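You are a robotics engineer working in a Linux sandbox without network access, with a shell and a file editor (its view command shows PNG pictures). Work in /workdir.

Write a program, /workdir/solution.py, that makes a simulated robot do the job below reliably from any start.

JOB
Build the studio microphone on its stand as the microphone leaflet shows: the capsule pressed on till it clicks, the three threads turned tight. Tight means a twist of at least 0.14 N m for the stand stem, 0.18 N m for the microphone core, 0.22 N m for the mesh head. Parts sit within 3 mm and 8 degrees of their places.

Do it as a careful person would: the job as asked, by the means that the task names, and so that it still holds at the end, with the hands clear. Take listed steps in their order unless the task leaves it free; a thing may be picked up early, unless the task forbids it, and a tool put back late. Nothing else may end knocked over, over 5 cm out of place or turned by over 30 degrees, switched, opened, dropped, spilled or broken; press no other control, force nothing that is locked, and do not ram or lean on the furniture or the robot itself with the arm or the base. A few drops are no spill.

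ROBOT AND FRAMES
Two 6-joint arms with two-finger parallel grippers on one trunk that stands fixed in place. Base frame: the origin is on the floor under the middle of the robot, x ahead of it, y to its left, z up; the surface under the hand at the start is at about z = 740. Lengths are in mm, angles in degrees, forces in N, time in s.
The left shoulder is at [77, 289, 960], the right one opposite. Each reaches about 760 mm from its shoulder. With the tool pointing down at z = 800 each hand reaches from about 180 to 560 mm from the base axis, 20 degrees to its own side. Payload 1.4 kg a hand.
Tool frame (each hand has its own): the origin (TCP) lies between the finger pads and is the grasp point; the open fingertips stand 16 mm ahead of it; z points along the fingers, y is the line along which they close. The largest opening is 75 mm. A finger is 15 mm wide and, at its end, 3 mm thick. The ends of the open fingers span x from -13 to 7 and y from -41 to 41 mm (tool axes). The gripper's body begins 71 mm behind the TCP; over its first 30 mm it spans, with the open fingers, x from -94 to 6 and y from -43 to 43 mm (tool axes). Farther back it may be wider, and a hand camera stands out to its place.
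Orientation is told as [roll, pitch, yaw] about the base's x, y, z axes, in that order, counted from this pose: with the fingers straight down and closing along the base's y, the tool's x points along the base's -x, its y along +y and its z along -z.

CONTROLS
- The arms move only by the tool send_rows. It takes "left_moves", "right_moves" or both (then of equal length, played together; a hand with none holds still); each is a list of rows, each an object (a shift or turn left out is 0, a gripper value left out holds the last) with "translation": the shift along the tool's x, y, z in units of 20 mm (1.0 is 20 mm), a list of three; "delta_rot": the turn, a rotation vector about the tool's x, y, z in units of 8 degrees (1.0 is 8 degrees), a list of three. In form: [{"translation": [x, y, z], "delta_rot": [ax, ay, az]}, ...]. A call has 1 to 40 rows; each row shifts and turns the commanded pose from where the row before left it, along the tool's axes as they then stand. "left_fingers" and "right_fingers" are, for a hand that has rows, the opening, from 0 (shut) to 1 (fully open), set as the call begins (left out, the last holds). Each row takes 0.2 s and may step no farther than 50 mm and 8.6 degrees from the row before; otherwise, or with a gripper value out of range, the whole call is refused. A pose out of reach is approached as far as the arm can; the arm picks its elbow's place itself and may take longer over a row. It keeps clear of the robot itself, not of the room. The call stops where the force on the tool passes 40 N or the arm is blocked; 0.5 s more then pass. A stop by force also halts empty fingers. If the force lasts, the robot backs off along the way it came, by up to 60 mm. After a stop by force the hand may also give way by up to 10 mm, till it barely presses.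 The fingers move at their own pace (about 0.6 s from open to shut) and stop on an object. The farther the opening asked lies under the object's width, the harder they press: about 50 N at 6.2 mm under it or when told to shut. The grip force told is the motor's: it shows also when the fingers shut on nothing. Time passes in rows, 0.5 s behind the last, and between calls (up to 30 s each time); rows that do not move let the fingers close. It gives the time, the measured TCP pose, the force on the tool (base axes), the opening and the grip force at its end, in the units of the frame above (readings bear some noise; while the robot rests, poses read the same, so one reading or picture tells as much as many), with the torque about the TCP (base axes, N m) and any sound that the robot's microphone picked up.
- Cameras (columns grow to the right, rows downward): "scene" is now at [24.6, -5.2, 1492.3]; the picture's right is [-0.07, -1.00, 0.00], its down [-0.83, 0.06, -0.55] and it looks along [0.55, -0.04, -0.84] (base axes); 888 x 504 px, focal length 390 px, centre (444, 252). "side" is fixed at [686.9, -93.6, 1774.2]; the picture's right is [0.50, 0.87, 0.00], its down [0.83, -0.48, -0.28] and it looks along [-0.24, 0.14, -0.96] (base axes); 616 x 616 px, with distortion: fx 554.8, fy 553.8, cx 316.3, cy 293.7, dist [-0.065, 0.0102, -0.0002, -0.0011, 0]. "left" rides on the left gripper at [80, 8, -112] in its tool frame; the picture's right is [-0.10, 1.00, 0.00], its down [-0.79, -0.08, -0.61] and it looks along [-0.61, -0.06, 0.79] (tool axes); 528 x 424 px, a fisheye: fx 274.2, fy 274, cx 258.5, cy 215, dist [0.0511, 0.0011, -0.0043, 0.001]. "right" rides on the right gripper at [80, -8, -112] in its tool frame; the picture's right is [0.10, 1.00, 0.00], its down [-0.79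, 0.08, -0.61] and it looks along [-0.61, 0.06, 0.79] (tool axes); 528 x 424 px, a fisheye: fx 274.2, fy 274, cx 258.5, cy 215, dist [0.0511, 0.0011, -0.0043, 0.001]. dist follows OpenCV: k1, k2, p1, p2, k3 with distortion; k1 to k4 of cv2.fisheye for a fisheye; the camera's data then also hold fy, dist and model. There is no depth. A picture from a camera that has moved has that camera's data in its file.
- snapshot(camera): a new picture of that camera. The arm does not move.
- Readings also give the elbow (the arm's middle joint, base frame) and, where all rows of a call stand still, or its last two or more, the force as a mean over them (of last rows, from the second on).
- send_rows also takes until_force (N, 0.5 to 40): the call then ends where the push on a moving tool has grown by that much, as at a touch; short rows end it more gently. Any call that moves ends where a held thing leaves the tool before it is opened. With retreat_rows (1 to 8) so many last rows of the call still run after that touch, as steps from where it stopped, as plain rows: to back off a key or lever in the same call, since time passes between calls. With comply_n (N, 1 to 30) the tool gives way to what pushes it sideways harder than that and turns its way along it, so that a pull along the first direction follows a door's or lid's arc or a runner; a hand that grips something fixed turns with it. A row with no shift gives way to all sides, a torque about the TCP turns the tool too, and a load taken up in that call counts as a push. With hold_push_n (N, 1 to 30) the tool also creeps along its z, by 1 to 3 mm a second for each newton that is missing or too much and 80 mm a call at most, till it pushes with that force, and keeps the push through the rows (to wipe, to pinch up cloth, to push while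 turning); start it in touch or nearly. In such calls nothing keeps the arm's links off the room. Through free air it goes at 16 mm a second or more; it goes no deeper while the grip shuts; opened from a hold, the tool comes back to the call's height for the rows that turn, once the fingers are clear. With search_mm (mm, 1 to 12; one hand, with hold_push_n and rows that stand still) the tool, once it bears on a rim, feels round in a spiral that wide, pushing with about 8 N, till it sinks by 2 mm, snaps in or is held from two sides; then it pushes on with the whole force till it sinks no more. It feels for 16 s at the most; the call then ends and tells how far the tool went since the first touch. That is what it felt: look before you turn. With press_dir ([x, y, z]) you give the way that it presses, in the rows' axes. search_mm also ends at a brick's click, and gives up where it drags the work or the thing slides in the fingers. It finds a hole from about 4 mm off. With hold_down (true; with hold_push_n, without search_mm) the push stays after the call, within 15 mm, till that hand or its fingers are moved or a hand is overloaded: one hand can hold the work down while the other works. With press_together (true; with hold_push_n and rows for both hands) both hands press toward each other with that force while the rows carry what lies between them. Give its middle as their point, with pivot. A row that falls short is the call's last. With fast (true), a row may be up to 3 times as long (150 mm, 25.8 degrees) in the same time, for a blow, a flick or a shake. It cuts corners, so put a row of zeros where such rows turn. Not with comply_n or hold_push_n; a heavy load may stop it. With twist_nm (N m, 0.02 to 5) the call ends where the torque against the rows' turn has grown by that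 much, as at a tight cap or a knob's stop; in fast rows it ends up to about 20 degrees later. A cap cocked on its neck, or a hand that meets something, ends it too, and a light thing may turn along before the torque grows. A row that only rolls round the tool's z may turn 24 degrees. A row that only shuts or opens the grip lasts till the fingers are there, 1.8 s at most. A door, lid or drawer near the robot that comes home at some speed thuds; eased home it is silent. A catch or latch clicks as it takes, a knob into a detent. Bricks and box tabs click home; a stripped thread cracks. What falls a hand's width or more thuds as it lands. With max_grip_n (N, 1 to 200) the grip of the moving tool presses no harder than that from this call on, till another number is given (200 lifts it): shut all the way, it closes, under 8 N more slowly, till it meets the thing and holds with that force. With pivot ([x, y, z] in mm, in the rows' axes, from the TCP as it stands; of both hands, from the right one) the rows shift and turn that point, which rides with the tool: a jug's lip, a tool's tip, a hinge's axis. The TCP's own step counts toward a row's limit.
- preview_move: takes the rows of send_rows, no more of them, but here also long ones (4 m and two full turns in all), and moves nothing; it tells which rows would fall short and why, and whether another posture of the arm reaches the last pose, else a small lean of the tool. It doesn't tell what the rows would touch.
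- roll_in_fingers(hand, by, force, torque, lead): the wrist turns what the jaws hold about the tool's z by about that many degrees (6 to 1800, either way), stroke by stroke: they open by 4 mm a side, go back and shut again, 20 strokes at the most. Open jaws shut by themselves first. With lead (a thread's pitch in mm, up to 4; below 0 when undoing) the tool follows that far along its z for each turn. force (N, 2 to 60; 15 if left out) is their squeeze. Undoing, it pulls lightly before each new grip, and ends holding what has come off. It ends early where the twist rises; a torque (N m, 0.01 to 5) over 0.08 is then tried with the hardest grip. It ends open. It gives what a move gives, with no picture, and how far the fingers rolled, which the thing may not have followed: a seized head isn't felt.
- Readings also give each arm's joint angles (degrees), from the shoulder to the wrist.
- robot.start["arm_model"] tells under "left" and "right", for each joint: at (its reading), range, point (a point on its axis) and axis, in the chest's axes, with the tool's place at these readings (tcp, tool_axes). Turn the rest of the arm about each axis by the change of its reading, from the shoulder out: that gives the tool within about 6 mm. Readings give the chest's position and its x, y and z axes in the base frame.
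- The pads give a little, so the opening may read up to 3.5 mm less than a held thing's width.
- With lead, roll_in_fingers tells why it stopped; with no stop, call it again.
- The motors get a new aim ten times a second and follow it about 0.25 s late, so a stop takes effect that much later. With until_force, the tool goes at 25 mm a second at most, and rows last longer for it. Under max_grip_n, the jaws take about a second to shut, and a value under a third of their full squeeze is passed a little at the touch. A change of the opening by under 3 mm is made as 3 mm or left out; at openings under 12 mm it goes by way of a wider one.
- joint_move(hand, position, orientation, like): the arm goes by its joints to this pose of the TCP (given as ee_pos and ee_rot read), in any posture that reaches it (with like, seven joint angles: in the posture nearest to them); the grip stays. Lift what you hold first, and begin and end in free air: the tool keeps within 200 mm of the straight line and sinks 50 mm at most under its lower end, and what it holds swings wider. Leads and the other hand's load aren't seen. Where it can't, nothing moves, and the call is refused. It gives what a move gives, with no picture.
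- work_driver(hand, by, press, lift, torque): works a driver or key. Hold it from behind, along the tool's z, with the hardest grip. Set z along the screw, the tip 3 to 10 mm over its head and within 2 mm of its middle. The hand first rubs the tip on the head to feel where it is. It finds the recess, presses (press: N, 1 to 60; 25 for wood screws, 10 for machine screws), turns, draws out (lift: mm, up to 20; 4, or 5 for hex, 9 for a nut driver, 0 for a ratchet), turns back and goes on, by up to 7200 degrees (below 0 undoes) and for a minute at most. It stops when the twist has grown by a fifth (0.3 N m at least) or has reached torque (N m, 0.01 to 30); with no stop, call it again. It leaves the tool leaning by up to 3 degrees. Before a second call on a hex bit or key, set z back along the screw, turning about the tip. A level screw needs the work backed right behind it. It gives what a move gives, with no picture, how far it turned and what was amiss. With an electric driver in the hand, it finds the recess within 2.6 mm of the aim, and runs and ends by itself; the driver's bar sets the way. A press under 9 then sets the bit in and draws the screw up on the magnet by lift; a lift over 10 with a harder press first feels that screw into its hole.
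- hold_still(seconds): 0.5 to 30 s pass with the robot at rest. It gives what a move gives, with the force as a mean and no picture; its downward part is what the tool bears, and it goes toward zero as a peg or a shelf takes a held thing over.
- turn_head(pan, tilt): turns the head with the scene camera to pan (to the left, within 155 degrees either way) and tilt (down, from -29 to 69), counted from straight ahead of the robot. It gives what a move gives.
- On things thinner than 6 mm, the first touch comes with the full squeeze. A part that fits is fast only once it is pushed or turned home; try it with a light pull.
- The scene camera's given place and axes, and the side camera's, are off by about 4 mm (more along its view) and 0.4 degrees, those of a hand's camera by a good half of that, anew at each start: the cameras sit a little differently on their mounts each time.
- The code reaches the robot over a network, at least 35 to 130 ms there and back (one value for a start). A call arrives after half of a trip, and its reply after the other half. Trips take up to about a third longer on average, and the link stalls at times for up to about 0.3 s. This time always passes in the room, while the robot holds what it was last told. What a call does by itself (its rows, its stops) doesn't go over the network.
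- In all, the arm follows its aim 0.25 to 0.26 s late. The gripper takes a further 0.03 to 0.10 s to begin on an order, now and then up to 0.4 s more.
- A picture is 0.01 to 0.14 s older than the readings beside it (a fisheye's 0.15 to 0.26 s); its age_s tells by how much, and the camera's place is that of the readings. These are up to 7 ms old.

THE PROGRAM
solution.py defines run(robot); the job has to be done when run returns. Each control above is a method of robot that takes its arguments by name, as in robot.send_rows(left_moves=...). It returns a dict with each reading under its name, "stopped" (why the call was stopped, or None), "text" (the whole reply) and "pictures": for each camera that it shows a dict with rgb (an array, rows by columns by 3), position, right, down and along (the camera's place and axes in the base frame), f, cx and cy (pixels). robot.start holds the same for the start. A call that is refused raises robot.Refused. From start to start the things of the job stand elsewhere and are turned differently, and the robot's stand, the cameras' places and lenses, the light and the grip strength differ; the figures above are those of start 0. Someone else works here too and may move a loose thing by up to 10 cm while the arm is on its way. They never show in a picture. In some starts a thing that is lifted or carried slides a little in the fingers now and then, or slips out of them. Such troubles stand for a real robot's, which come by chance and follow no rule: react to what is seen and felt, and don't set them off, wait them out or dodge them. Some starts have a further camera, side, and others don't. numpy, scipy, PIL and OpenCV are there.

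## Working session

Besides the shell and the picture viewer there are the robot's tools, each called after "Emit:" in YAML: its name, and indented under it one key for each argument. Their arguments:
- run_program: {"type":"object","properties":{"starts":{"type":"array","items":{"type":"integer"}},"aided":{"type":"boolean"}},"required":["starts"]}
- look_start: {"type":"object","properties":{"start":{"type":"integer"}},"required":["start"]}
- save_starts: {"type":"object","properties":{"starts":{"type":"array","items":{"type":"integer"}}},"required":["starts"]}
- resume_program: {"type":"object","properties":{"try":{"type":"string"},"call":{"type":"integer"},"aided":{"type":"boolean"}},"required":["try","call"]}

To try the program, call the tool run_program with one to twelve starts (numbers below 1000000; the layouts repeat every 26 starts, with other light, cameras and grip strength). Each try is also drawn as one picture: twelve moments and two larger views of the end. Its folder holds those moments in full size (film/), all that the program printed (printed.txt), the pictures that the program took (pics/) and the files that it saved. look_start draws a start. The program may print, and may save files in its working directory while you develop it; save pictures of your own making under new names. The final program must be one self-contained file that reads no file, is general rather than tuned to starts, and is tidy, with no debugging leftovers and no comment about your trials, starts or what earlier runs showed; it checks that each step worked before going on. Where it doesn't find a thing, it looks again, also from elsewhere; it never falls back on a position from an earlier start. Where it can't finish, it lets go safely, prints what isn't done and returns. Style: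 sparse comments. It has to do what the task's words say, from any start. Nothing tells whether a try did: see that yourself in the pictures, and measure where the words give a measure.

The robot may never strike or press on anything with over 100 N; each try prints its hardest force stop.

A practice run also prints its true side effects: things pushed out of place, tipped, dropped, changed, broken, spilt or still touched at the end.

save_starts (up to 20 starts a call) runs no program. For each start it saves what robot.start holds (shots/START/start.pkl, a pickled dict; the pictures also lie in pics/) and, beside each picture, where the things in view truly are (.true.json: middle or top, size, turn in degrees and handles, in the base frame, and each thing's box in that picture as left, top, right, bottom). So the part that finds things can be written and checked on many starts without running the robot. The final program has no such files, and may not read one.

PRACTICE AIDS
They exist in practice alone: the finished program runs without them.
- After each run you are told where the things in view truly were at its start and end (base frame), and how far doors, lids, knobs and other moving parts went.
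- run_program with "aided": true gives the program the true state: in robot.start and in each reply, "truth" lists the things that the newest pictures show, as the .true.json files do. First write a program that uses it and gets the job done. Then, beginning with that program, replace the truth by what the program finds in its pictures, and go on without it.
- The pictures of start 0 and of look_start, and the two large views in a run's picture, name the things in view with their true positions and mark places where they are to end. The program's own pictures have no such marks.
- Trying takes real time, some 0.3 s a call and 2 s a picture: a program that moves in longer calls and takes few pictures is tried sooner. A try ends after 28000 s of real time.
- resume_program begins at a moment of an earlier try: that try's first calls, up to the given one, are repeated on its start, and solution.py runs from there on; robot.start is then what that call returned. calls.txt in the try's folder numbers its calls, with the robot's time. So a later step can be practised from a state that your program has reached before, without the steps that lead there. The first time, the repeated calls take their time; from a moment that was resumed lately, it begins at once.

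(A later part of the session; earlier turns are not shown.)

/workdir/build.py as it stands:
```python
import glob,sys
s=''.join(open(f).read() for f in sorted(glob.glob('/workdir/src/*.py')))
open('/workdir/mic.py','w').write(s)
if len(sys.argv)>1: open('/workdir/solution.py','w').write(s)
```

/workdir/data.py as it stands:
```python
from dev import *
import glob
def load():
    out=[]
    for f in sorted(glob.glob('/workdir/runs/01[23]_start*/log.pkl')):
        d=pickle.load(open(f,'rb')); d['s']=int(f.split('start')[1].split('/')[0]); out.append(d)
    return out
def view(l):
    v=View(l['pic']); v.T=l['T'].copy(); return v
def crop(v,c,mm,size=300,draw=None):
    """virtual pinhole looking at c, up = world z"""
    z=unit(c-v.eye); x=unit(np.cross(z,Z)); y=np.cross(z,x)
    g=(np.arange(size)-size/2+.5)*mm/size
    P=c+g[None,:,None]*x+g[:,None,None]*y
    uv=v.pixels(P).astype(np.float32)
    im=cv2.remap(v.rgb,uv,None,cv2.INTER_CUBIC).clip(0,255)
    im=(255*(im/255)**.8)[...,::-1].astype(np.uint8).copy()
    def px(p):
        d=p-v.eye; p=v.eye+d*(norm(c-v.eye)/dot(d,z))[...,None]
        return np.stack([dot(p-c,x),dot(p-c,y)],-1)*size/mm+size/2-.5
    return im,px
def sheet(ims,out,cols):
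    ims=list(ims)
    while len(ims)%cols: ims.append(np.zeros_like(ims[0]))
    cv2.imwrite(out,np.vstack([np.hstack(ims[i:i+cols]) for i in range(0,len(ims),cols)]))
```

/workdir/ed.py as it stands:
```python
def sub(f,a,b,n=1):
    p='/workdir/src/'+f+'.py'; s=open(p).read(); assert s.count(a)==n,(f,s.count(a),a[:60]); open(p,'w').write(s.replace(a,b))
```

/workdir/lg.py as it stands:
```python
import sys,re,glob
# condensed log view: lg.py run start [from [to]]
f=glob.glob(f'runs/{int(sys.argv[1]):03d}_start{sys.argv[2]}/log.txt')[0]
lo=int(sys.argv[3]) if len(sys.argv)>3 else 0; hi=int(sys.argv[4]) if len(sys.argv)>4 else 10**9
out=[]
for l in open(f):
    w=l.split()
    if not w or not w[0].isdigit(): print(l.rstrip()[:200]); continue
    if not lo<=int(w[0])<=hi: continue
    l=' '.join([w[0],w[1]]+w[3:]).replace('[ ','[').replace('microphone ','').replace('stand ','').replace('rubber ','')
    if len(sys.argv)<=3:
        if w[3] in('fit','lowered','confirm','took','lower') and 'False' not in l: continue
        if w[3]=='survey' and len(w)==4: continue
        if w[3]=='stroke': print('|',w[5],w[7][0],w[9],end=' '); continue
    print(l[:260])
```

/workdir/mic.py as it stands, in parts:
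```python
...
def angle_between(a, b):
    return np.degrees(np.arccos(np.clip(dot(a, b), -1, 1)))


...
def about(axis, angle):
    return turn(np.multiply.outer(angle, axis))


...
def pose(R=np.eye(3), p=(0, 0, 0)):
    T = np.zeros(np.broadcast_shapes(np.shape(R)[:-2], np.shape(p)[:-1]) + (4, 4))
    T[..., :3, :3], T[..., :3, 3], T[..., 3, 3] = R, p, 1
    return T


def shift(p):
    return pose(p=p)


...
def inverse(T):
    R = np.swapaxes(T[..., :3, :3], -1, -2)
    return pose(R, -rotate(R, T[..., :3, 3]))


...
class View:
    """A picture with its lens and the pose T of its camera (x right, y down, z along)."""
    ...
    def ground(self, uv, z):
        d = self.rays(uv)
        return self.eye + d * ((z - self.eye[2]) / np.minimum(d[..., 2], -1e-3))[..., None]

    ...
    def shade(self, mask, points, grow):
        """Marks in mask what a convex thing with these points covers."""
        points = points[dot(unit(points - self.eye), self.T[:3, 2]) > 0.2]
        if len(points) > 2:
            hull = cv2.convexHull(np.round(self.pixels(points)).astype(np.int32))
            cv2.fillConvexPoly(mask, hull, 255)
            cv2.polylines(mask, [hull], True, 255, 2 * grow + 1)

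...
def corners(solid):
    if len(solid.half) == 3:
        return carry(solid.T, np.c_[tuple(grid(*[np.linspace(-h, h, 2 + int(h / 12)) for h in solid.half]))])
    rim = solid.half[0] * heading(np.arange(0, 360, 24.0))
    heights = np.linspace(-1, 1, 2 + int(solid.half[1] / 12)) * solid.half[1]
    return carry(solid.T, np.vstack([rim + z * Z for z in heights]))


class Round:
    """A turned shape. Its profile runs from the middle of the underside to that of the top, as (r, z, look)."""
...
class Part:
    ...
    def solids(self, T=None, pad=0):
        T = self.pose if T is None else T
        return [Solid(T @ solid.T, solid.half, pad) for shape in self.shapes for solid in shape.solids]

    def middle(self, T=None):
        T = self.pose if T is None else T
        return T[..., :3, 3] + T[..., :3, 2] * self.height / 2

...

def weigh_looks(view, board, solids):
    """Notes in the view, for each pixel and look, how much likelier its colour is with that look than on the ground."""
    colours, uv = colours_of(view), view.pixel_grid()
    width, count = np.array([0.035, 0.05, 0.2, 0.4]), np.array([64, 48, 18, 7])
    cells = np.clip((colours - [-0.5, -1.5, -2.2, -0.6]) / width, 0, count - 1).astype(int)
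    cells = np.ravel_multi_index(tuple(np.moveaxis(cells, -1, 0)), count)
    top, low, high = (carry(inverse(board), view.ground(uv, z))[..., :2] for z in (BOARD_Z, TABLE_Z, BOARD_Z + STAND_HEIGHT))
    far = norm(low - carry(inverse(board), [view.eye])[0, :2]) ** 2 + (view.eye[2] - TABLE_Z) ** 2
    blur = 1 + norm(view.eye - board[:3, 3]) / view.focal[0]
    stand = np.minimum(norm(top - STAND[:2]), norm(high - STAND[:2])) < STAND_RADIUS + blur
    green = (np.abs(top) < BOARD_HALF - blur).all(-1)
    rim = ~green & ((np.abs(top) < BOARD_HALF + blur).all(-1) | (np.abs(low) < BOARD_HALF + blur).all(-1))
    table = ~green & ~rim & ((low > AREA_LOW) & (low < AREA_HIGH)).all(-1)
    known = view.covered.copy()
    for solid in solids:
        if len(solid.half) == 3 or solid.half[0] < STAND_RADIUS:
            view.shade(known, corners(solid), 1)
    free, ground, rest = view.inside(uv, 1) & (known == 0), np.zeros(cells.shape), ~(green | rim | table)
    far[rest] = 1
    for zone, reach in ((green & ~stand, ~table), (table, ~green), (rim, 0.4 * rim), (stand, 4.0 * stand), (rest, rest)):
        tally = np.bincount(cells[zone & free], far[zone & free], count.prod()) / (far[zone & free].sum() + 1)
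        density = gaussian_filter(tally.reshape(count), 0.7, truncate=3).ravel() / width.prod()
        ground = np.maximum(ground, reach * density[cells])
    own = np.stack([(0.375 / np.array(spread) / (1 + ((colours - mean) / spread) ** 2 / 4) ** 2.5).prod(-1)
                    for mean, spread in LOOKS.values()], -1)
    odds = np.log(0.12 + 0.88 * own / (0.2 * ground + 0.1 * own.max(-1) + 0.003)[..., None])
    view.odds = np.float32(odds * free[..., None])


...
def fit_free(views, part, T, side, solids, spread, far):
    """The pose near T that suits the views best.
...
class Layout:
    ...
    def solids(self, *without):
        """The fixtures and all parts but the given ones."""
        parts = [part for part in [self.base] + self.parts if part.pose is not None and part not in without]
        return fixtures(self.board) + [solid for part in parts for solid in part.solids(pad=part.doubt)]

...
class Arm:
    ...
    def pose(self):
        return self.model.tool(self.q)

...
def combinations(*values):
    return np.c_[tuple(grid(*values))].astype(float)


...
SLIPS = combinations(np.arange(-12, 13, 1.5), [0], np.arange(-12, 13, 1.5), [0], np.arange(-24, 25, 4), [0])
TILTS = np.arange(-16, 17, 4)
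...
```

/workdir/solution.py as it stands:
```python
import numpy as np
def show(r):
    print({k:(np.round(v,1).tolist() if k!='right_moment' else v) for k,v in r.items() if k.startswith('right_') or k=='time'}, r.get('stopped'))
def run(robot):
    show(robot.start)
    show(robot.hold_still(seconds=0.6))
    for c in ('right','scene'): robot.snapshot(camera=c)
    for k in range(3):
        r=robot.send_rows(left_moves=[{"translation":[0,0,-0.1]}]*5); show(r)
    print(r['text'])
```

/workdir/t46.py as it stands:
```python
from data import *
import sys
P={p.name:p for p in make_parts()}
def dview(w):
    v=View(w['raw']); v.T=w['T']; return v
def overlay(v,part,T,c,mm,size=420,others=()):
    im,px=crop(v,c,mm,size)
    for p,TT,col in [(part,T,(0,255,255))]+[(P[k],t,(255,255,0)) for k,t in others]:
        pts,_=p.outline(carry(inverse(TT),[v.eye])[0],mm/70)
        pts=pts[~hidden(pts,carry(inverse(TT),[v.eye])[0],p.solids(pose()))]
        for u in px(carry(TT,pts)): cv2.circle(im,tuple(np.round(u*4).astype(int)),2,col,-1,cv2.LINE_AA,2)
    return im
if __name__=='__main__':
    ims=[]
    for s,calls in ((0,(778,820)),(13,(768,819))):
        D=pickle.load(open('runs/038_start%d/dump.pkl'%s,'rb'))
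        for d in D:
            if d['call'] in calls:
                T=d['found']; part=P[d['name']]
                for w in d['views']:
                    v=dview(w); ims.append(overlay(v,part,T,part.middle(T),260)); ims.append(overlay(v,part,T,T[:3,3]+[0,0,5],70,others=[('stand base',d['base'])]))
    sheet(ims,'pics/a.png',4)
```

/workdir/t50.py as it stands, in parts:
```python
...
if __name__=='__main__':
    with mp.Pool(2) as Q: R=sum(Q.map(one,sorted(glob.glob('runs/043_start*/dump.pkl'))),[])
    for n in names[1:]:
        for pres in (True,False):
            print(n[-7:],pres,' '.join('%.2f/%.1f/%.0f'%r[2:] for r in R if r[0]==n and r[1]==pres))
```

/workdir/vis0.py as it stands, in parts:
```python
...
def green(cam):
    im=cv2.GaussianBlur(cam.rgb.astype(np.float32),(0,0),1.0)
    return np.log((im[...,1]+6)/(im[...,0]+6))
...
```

```bash
cd /workdir; cat pic.py; python3 pic.py 43 21 518 528
```

```text
import sys,glob,cv2,numpy as np,re
# pic.py RUN START call call ... -> pics/a.png (pictures of these snapshot calls)
d=glob.glob(f'runs/{int(sys.argv[1]):03d}_start{sys.argv[2]}')[0]
snaps=[int(l.split()[0]) for l in open(d+'/calls.txt') if 'snapshot' in l]
fs=sorted((f for f in glob.glob(d+'/pics/*.png') if not f.split('/')[-1].startswith('000')),key=lambda f:int(f.split('/')[-1].split('_')[0]))
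assert len(fs)==len(snaps),(len(fs),len(snaps))
ims=[]
for c in map(int,sys.argv[3:]):
    k=max(i for i,s in enumerate(snaps) if s<=c); im=cv2.imread(fs[k])
    im=cv2.resize(im,(747,424))[:,110:638] if 'scene' in fs[k] else im[::-1,::-1]
    im=(255*(im/255.)**.75).astype(np.uint8).copy(); cv2.putText(im,'%d %s'%(snaps[k],fs[k].split('/')[-1]),(30,20),0,.6,(0,255,255),2); ims.append(im)
n=min(3,len(ims))
while len(ims)%n: ims.append(ims[0]*0)
cv2.imwrite('pics/a.png',np.vstack([np.hstack(ims[i:i+n]) for i in range(0,len(ims),n)]))
```

View /workdir/pics/a.png

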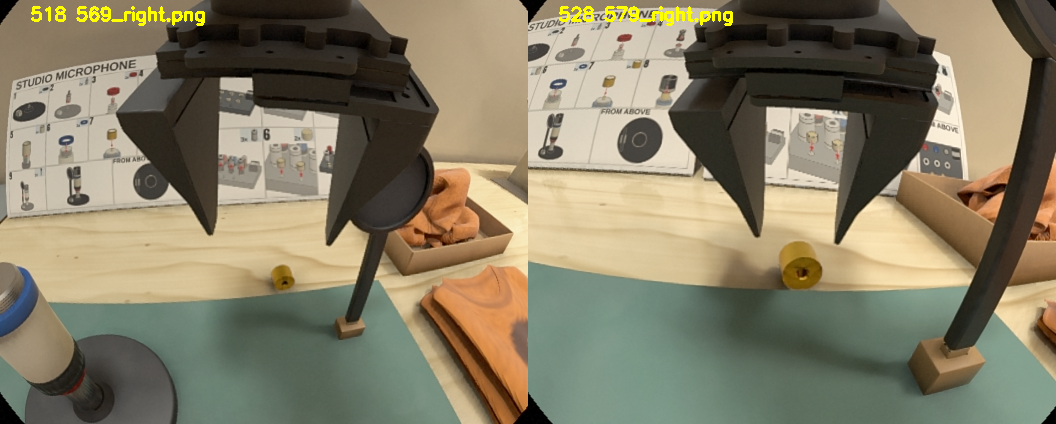

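```bash
cd /workdir; cp -r src old/src_043; python3 - <<'E'
from ed import sub
sub('37_sight','''def weigh_looks(view, board, solids):
    """Notes in the view, for each pixel and look, how much likelier its colour is with that look than on the ground."""''','''def weigh_looks(view, board, solids, expected=()):
    """Notes in the view, for each pixel and look, how much likelier its colour is with that look than on the ground.

    The solids give no evidence; the expected ones do, but don't count as ground.
    """''')
sub('37_sight','''    far[rest] = 1
''','''    for solid in expected:
        view.shade(known, corners(solid), 2)
    far[rest], bare = 1, free & (known == 0)
''')
sub('37_sight','''np.bincount(cells[zone & free], far[zone & free], count.prod()) / (far[zone & free].sum() + 1)''','''np.bincount(cells[zone & bare], far[zone & bare], count.prod()) / (far[zone & bare].sum() + 1)''')
E
python3 build.py
cat > t51.py <<'E'
from t46 import *
import glob,multiprocessing as mp,mic
names=list(P)
def load(d,exp=()):
    vs=[]
    for w in d['views']:
        v=View(w['raw']); v.T=w['T']; v.white=w['white']; v.covered=(np.unpackbits(w['covered'])[:v.green.size].reshape(v.green.shape)*255).astype(np.uint8)
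        weigh_looks(v,d['board'],[],exp); vs.append(v)
    return vs
def err(d,T):
    part=P[d['name']]; t=d['truth'].get(NAMES[part.name]); b=d['truth'][NAMES['stand base']]
    return part.middle(T)-d['base'][:3,3]-(np.array(t['centre'])-[*b['centre'][:2],752]), angle_between(T[:3,2],Z)-t['tilt']
def one(f):
    out=[]
    for d in pickle.load(open(f,'rb')):
        if len(d['views'])<2: continue
        part=P[d['name']]; i=names.index(d['name'])
        below=[s for n,T in d['stack'].items() if n!=part.name for s in P[n].solids(d['base']@P[n].seat)]
        far=SLIPS if d['held'] else combinations([0],[0],np.arange(-1,part.over+3),TILTS,TILTS,[0])
        vs=load(d,part.solids(d['T']))
        fd=fit_free(vs,part,d['T'],d['side'],below,d['spread'],far)
        out.append((f[5:].split('/')[0],d['call'],part.name,d['held'],True,fd.edges,fd.colour,err(d,d['found']),err(d,fd.pose)))
        if not d['held'] and i+1<len(names):
            nx=P[names[i+1]]; T=d['base']@nx.seat; vs=load(d,nx.solids(T)); below+=part.solids(d['base']@part.seat)
            fd=fit_free(vs,nx,T,X,below,np.array([.7,.7,3,2,2,0]),combinations([0],[0],np.arange(-1,nx.over+3),TILTS,TILTS,[0]))
            out.append((f[5:].split('/')[0],d['call'],nx.name,False,False,fd.edges,fd.colour,(inverse(T)@fd.pose)[2,3],None))
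    return out
if __name__=='__main__':
    with mp.Pool(2) as Q: R=sum(Q.map(one,sorted(glob.glob('runs/043_start*/dump.pkl')),1),[])
    pickle.dump(R,open('t51.pkl','wb'))
    for n in names[1:]:
        for held in (True,False):
            r=[x for x in R if x[2]==n and x[3]==held and x[4]]
            if not r: continue
            a,b=(np.array([np.r_[x[k][0],x[k][1]] for x in r]) for k in (7,8))
            print(n[-7:],'held' if held else 'stand',len(r),'old med|e|',np.median(abs(a),0),'max',abs(a).max(0),'new',np.median(abs(b),0),'max',abs(b).max(0),'min e %.2f c %.2f'%(min(x[5] for x in r),min(x[6] for x in r)))
        print('   absent',' '.join('%.2f/%.1f/%.0f'%x[5:8] for x in R if x[2]==n and not x[4]))
E
export OMP_NUM_THREADS=1 OPENBLAS_NUM_THREADS=1; time timeout 570 python3 t51.py
```

```text
nd stem held 29 old med|e| [0.5 0.8 0.3 0.8] max [1.6 1.5 1.6 8.2] new [0.4 0.8 0.4 0.8] max [1.7 1.5 0.9 8.2] min e 0.43 c 0.05
nd stem stand 9 old med|e| [0.3 0.2 0.4 1.2] max [0.7 0.8 2.3 2.9] new [0.3 0.2 0.4 1.2] max [0.7 0.8 2.3 2.9] min e 0.57 c 0.04
   absent 
 damper held 28 old med|e| [0.4 0.5 0.9 1.7] max [1.4 1.2 2.5 5.8] new [0.5 0.6 0.9 1.8] max [1.4 1.3 2.5 5.7] min e 0.99 c 1.05
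 damper stand 8 old med|e| [0.4 0.2 0.7 1.2] max [1.1 0.8 1.2 2.1] new [0.4 0.2 0.7 1.1] max [1.1 0.9 1.2 2.1] min e 0.91 c 1.33
   absent 0.39/-2.1/12 0.40/-2.0/11 0.30/-2.1/24 0.24/-2.1/3 0.28/-2.1/-13 0.22/-2.1/2 0.26/-2.1/1 0.26/-1.9/-1 0.19/-1.9/4
ne core held 35 old med|e| [0.9 0.3 0.5 0.6] max [2.8 1.9 1.3 1.6] new [0.9 0.4 0.5 0.6] max [4.3 3.6 1.3 2. ] min e 0.59 c 0.41
ne core stand 8 old med|e| [0.2 0.2 0.3 0.5] max [1.9 0.7 1.  0.9] new [0.2 0.3 0.3 0.5] max [2.  0.6 1.  0.9] min e 0.54 c 0.40
   absent 0.31/-1.7/12 0.23/-1.5/0 0.21/-1.6/15 0.19/-1.6/18 0.07/-1.7/12 0.23/-1.7/15 0.24/-1.6/14 0.11/-1.8/15
sleeve held 25 old med|e| [0.7 0.3 1.  0.8] max [2.  2.1 3.1 6.9] new [0.6 0.4 1.  0.8] max [1.9 2.1 3.  6.9] min e 0.91 c -0.39
sleeve stand 8 old med|e| [0.4 0.4 0.2 0.9] max [0.7 0.7 0.5 1.7] new [0.4 0.4 0.2 1. ] max [0.7 0.7 0.5 1.8] min e 0.98 c 1.00
   absent 0.36/-0.6/1 0.94/-0.6/69 0.27/-0.9/2 0.48/0.2/54 0.30/-1.1/2 0.39/0.0/54 0.16/-1.1/73 0.33/0.2/53
im ring held 28 old med|e| [0.5 0.4 0.8 0.7] max [1.9 1.9 1.9 6.2] new [0.5 0.5 0.8 0.7] max [1.9 1.8 1.9 6.2] min e 0.75 c 0.28
im ring stand 8 old med|e| [0.4 0.3 0.2 0.8] max [1.  0.9 0.3 2.1] new [0.4 0.2 0.2 0.8] max [1.  0.9 0.4 2. ] min e 1.00 c 0.93
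   absent 0.52/-2.1/-2 0.30/-2.1/-1 0.33/-2.1/-1 0.61/-2.1/-2 0.43/-2.1/-9 0.67/-2.1/-2 0.30/-2.1/0 0.55/-2.1/-3
capsule held 21 old med|e| [0.4 0.3 0.4 1.6] max [1.2 1.1 1.2 3.6] new [0.4 0.2 0.4 2.1] max [1.3 1.2 1.3 3.5] min e 0.77 c 0.11
capsule stand 7 old med|e| [0.2 0.3 0.4 0.9] max [0.5 0.7 0.7 2.3] new [0.2 0.2 0.4 0.8] max [0.5 0.7 0.7 2.3] min e 0.85 c 0.23
   absent 0.14/-0.8/4 0.42/-0.1/-8 0.14/-1.6/9 0.24/-0.9/-2 0.14/-1.5/13 0.19/-0.7/-2 0.23/-1.5/4 0.23/-0.8/-5
sh head held 33 old med|e| [0.8 0.6 0.3 0.7] max [3.1 1.8 1.  2.3] new [0.8 0.6 0.3 0.7] max [3.1 1.8 1.  2.3] min e 0.64 c 0.45
sh head stand 6 old med|e| [0.3 0.3 0.4 0.3] max [0.6 0.6 0.8 2.4] new [0.3 0.3 0.5 0.3] max [0.6 0.5 0.8 2.4] min e 0.84 c 0.77
   absent 0.39/-1.1/0 0.21/-1.0/2 0.20/-1.3/-1 0.23/-1.2/3 0.23/-1.0/3 0.28/-1.1/2 0.41/-1.4/-8
 shield held 22 old med|e| [1.3 0.5 2.6 0.4] max [2.6 2.  4.3 1.1] new [1.3 0.5 2.5 0.5] max [2.7 1.8 4.9 1.1] min e 0.78 c 1.20
 shield stand 15 old med|e| [0.5 0.5 4.8 0.5] max [0.9 1.1 6.8 0.8] new [0.5 0.5 4.5 0.5] max [0.9 1.1 6.9 0.8] min e 0.83 c 1.19
   absent 0.12/-1.2/16 0.10/-1.2/15 0.08/-1.4/3 0.13/-1.4/23 0.08/-1.0/14 0.12/-1.2/13
real	4m8.098s
user	7m14.409s
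sys	0m2.233s
```

```bash
cd /workdir; cat > t52.py <<'E'
from t46 import *
ims=[]
for s in (4,1,19):
    D=[d for d in pickle.load(open('runs/043_start%d/dump.pkl'%s,'rb')) if d['name']=='pop shield' and not d['held'] and len(d['views'])==2]
    d=D[0]; part=P[d['name']]; T=d['base']@part.seat
    print(s,d['call'],(inverse(T)@d['found'])[:3,3])
    for w in d['views']:
        v=dview(w); ims.append(overlay(v,part,T,part.middle(T),260,330)); ims.append(overlay(v,part,T,T[:3,3]+[0,0,18],50,330,others=[('stand base',d['base'])]))
sheet(ims,'pics/a.png',4)
E
python3 t52.py
```

```text
4 718 [-0.1  0.8  5.1]
1 699 [0.2 1.7 1.9]
19 881 [-0.1  0.8  6.7]
```

View /workdir/pics/a.png

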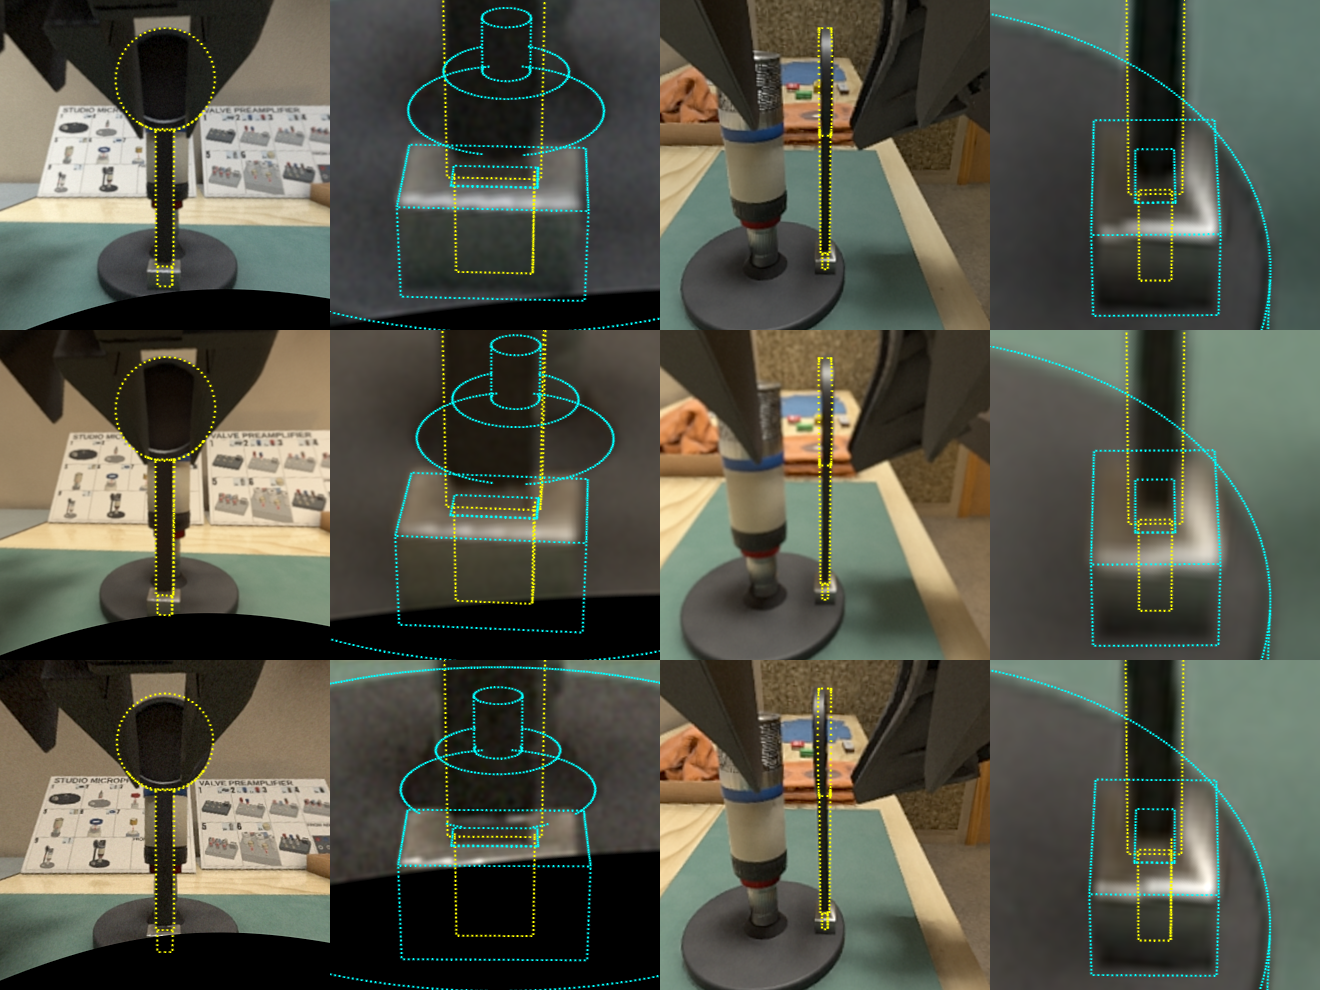

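```bash
cd /workdir; cat > t52.py <<'E'
from t46 import *
ims=[]
for s in (4,1,19):
    D=[d for d in pickle.load(open('runs/043_start%d/dump.pkl'%s,'rb')) if d['name']=='pop shield']
    d=[d for d in D if not d['held'] and len(d['views'])==2][0]; part=P[d['name']]; T=d['base']@part.seat
    v=dview(d['views'][0]); v.rgb=v.rgb*3; ims.append(overlay(v,part,T,T[:3,3]+[0,0,160],110,400))
    v=dview(d['views'][1]); v.rgb=v.rgb*1.5; ims.append(overlay(v,part,T,T[:3,3]+[0,0,160],110,400))
    d=D[0]; v=dview(d['views'][0]); v.rgb=v.rgb*2; T=d['found']; ims.append(overlay(v,part,T,T[:3,3]+[0,0,160],110,400))
sheet(ims,'pics/a.png',3)
E
python3 t52.py
```

```text
(no output)
```

View /workdir/pics/a.png

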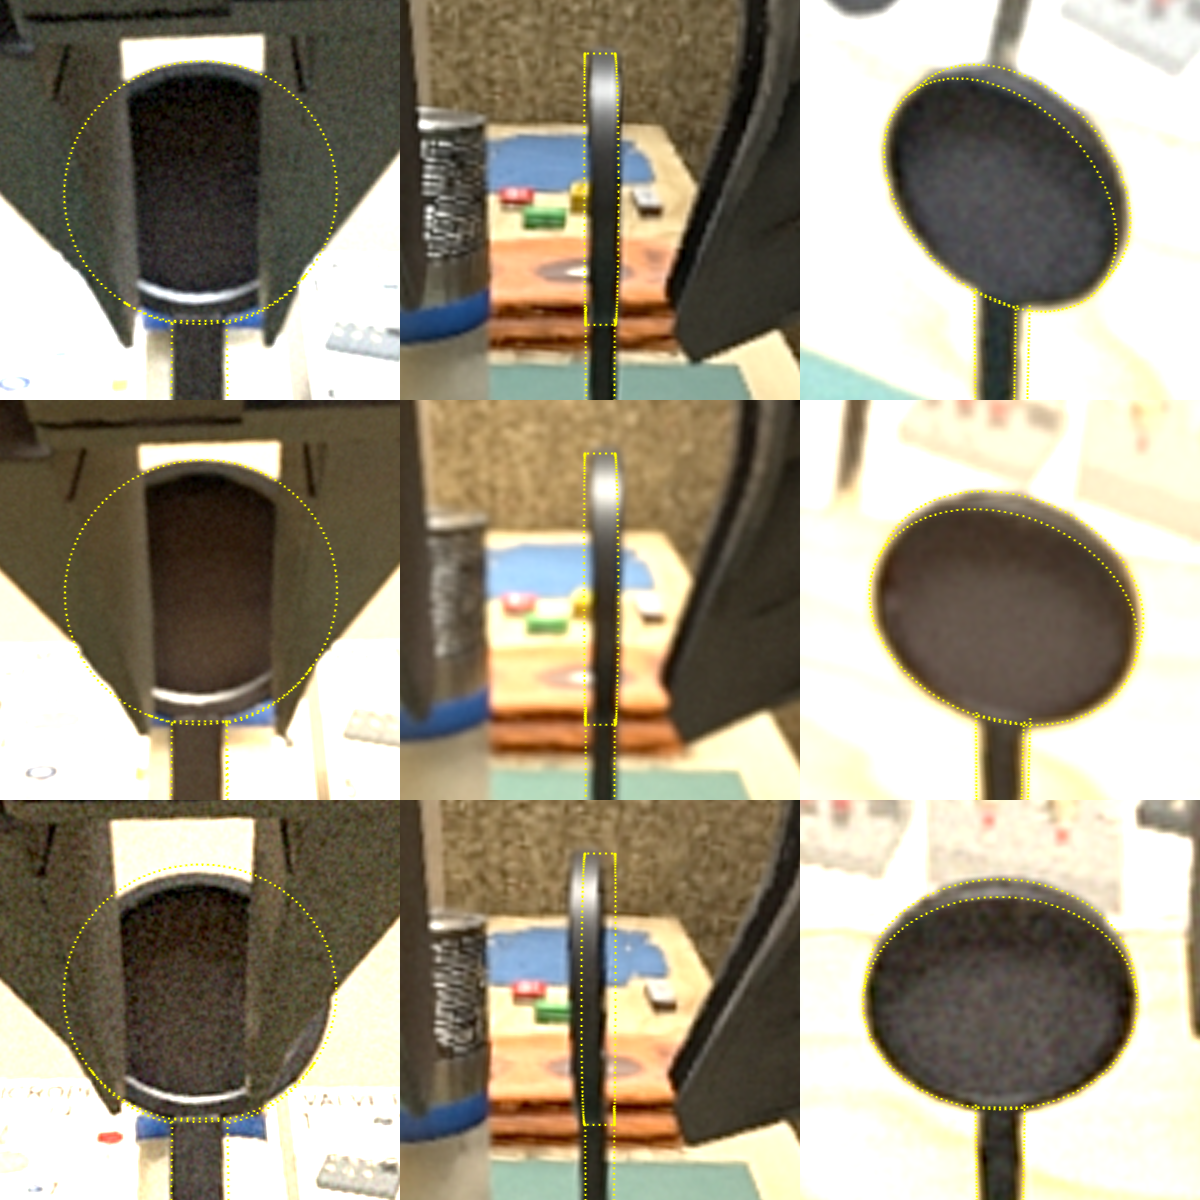

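```bash
cd /workdir; python3 - <<'E'
from ed import sub
sub('30_parts','''Round((36.8, 0, "black"), (36.8, 8, "black"), (0, 8, "black"), T=pose(about(Y, 90), [-4, 0, 163]))],''','''Round((30.5, 0, "black"), (36.8, 0, "black"), (36.8, 7, "black"), (30.5, 7, "black"),
                                  (0, 7, "black"), T=pose(about(Y, 90), [-3.5, 0, 163]))],''')
E
python3 build.py; cat > t53.py <<'E'
from t51 import *
def one(f):
    out=[]
    for d in pickle.load(open(f,'rb')):
        if len(d['views'])<2 or d['name']!='pop shield': continue
        part=P[d['name']]
        below=[s for n,T in d['stack'].items() if n!=part.name for s in P[n].solids(d['base']@P[n].seat)]
        far=SLIPS if d['held'] else combinations([0],[0],np.arange(-1,part.over+3),TILTS,TILTS,[0])
        fd=fit_free(load(d,part.solids(d['T'])),part,d['T'],d['side'],below,d['spread'],far)
        out.append('%s%.1f>%.1f'%('h'*d['held'],err(d,d['found'])[0][2],err(d,fd.pose)[0][2]))
    return out
if __name__=='__main__':
    with mp.Pool(2) as Q:
        for r in Q.map(one,sorted(glob.glob('runs/043_start*/dump.pkl')),1): print(*r)
E
export OMP_NUM_THREADS=1 OPENBLAS_NUM_THREADS=1; time python3 t53.py; python3 lg.py 43 19 560 680 | grep -v stroke | cut -c1-190 | head -30
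```

```text
h-0.1>0.3 h2.8>3.1 h3.0>2.9 h4.3>4.0 1.3>1.0
h2.7>2.7 h2.9>2.9 h4.1>8.1 4.9>-1.8 -0.6>0.1
h1.8>1.7 h1.9>1.8 h-2.4>-2.5 6.2>0.6 4.0>0.7
h1.5>1.3 h2.1>2.1 h3.4>3.9 h-2.2>-3.9 0.1>1.0

h0.3>2.3 h4.3>2.0 h2.5>2.6 h-1.9>-1.9 5.1>0.9 4.8>0.2 -0.4>0.5

h1.2>1.2 h3.1>3.3 h3.5>3.4 h3.4>3.3 4.6>1.1 4.9>0.3 4.8>0.5 6.8>-1.8 4.9>0.4 0.8>0.8
562 1232 reach right capsule lean 30 [7.3 0. 20.5] 25.0
573 1264 !! snap None
579 1274 fit capsule prior [0. 0. 0.] tilt [0. 0.] -> [-0.2 -0.7 0.6] tilt [0.2 -1.2] e 0.93 c -0.66 anch [-0.5 -0.5 -0.8] [0.8 0.2 0. ] TRUE [0. 0. 0.2] y35 t0
579 1274 DONE capsule TRUE [0. 0. 0.2] y35 t0 real 1514
584 1286 survey head:err [4.4 -8.8 7. ] 118deg
586 1296 confirm mesh head True err [0.6 0.8 -0.3] 0deg TRUE [693. -56. 775.] y80 t0
586 1296 plan mesh head right lean 55 w 45 [24.5 0. 25.8] cost 0.1 spin 50 None
589 1304 confirm mesh head True err [0.4 0.6 -0.2] 1deg TRUE [693. -56. 775.] y80 t0
593 1316 took mesh head w 44.5 lean 55.0 [25.5 0. 25.7] F 24.2
598 1327 fit mesh head prior [-2.7 -0.7 38.9] tilt [1.1 0.8] -> [-3.9 -1.4 40. ] tilt [0.8 0. ] e 0.76 c 0.74 anch [-0.3 0.1 -0.5] [1. 0.3 -0.4] TRUE [-3. 0. 39.5] y55 t1
604 1340 fit mesh head prior [0.2 0.7 12.6] tilt [0. -0.] -> [1.6 1.6 11.9] tilt [-0.4 0.6] e 0.70 c 0.68 anch [-0.3 0.5 0. ] [0.4 0.1 0.2] TRUE [2. 2. 11.5] y55 t1
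608 1348 fit mesh head prior [-0.2 -1.7 11.7] tilt [0. 0.] -> [-0.2 -1.4 11.6] tilt [-0.1 0.3] e 0.69 c 0.71 anch [0.3 -0.3 0.4] [0.4 0.1 0.2] TRUE [0. -1. 11.5] y54 t1
609 1356 felt mesh head 1 [0.2 -0.9 -2.6] w 44.3
609 1356 lower from [0.3 -0.9 4.9] tilt [0.3 0.2]
609 1356 lowered [0.3 -0.9 4.9] tilt [0.3 0.2] effort [-0.8 -0.1 -0.7 0. -0.1 -0. ]
611 1356 fit mesh head prior [-0.1 0.1 5.5] tilt [0.2 0.2] -> [-2.2 -0.9 5.5] tilt [1.4 1.7] e 0.76 c 0.69 anch [-0.2 0.6 0.4] [0.4 0.1 0. ] TRUE [0. 0. 5.5] y55 t0
614 1360 fit mesh head prior [-2. -0.3 12.2] tilt [1.7 2. ] -> [-1.5 -0.7 12.2] tilt [1.3 0.9] e 0.71 c 0.83 anch [0.1 0. 0.2] [0.4 0.1 0. ] TRUE [1. 0. 11.5] y55 t0
619 1370 fit mesh head prior [0.4 1.2 11.4] tilt [-0. -0.1] -> [1.2 1.3 11. ] tilt [0.9 0.6] e 0.64 c 0.80 anch [-0.4 0.9 0.4] [0.4 0.1 -0.2] TRUE [4. 2. 10.5] y55 t2
626 1403 felt mesh head 4 [-0. 1.9 1.2] w 44.3
626 1403 lower from [-0.1 1.9 8.7] tilt [-0.2 -0.1]
630 1414 lowered [-0.8 1.3 7.6] tilt [0. -0.3] effort [0.7 0.2 -5. -0. -0. -0. ]
632 1414 fit mesh head prior [0.4 1.4 9.9] tilt [-0.4 -0.3] -> [-0.1 0.8 10.1] tilt [-0.9 -0.4] e 0.76 c 0.71 anch [0.1 0.1 0.6] [-0.6 -0.2 0. ] TRUE [3. 2. 9.5] y56 t3
635 1418 fit mesh head prior [-1.2 0.7 11.3] tilt [-0.6 -0. ] -> [-0.8 0.6 11.3] tilt [-0.7 -0. ] e 0.71 c 0.70 anch [-0.5 0.4 -1. ] [0.2 0.1 -0.2] TRUE [2. 1. 10.5] y56 t3
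636 1425 felt mesh head 1 [-2. -1.2 -2.8] w 44.5
636 1425 lower from [-1.9 -0.9 4.7] tilt [0.3 0.6]
636 1425 lowered [-1.9 -0.9 4.7] tilt [0.3 0.6] effort [0. 0.2 -1. 0.1 0. -0. ]
638 1425 fit mesh head prior [-1.6 -0.5 5.3] tilt [0.2 0.5] -> [-2.3 -1.5 5.4] tilt [1.4 1.3] e 0.74 c 0.81 anch [0.3 -0.3 0.6] [0. 0. 0.] TRUE [0. 0. 5.5] y56 t0
641 1429 fit mesh head prior [-3.1 -1.2 8.9] tilt [2. 1.7] -> [-2.1 -1.3 8.5] tilt [1.7 1.9] e 0.66 c 0.69 anch [0.2 0.1 0.8] [0.2 0.1 0. ] TRUE [1. 0. 7.5] y56 t1
646 1440 fit mesh head prior [-2.4 1.4 10.8] tilt [0.1 0.1] -> [-1.4 1.1 10.8] tilt [-0.3 -0.7] e 0.70 c 0.70 anch [-0.2 0.6 0.4] [-0. 0. -0.2] TRUE [1. 2. 10.5] y56 t3
651 1451 fit mesh head prior [0.7 -0.8 12. ] tilt [-0.2 0. ] -> [0.1 -1.7 12.3] tilt [-0.8 -0. ] e 0.73 c 0.68 anch [0.2 -0.3 0.2] [-0.2 -0.1 0. ] TRUE [3. 0. 11.5] y56 t2
real	0m29.657s
user	0m51.811s
sys	0m1.018s
```

```bash
cd /workdir; cat > t52.py <<'E'
from t51 import *
ims=[]
for s,c in ((19,611),(19,619)):
    d=[d for d in pickle.load(open('runs/043_start%d/dump.pkl'%s,'rb')) if d['call']==c][0]; part=P[d['name']]
    e=err(d,d['found'])[0]; print(e,[np.round(w['T'][:3,3]-part.middle(d['found'])) for w in d['views']])
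    for w in d['views']:
        v=dview(w); oth=[(n,T) for n,T in d['stack'].items() if n in('sleeve','trim ring')]
        ims.append(overlay(v,part,d['found'],d['found'][:3,3],130,330,others=oth)); ims.append(overlay(v,part,shift(-e)@d['base']@shift((inverse(d['base'])@d['found'])[:3,3]),d['found'][:3,3],130,330))
D=[d for d in pickle.load(open('runs/043_start4/dump.pkl','rb')) if d['name']=='pop shield' and d['held']]
for d in D[1:3]:
    part=P[d['name']]; e=err(d,d['found'])[0]; print(e)
    for w in d['views']:
        v=dview(w); v.rgb=v.rgb*1.5; ims.append(overlay(v,part,shift([0,0,-e[2]])@d['found'],d['found'][:3,3]+[0,0,5],60,330))
sheet(ims,'pics/a.png',4)
E
python3 t52.py
```

```text
[-2.2 -0.9 -0. ] [array([-129.,  -69.,   17.]), array([-53., 209.,  -1.])]
[-2.8 -0.7  0.5] [array([-131.,  -70.,   14.]), array([-56., 206.,  -6.])]
[-1.7  0.1  3.1]
[-1.2 -0.5  3.5]
```

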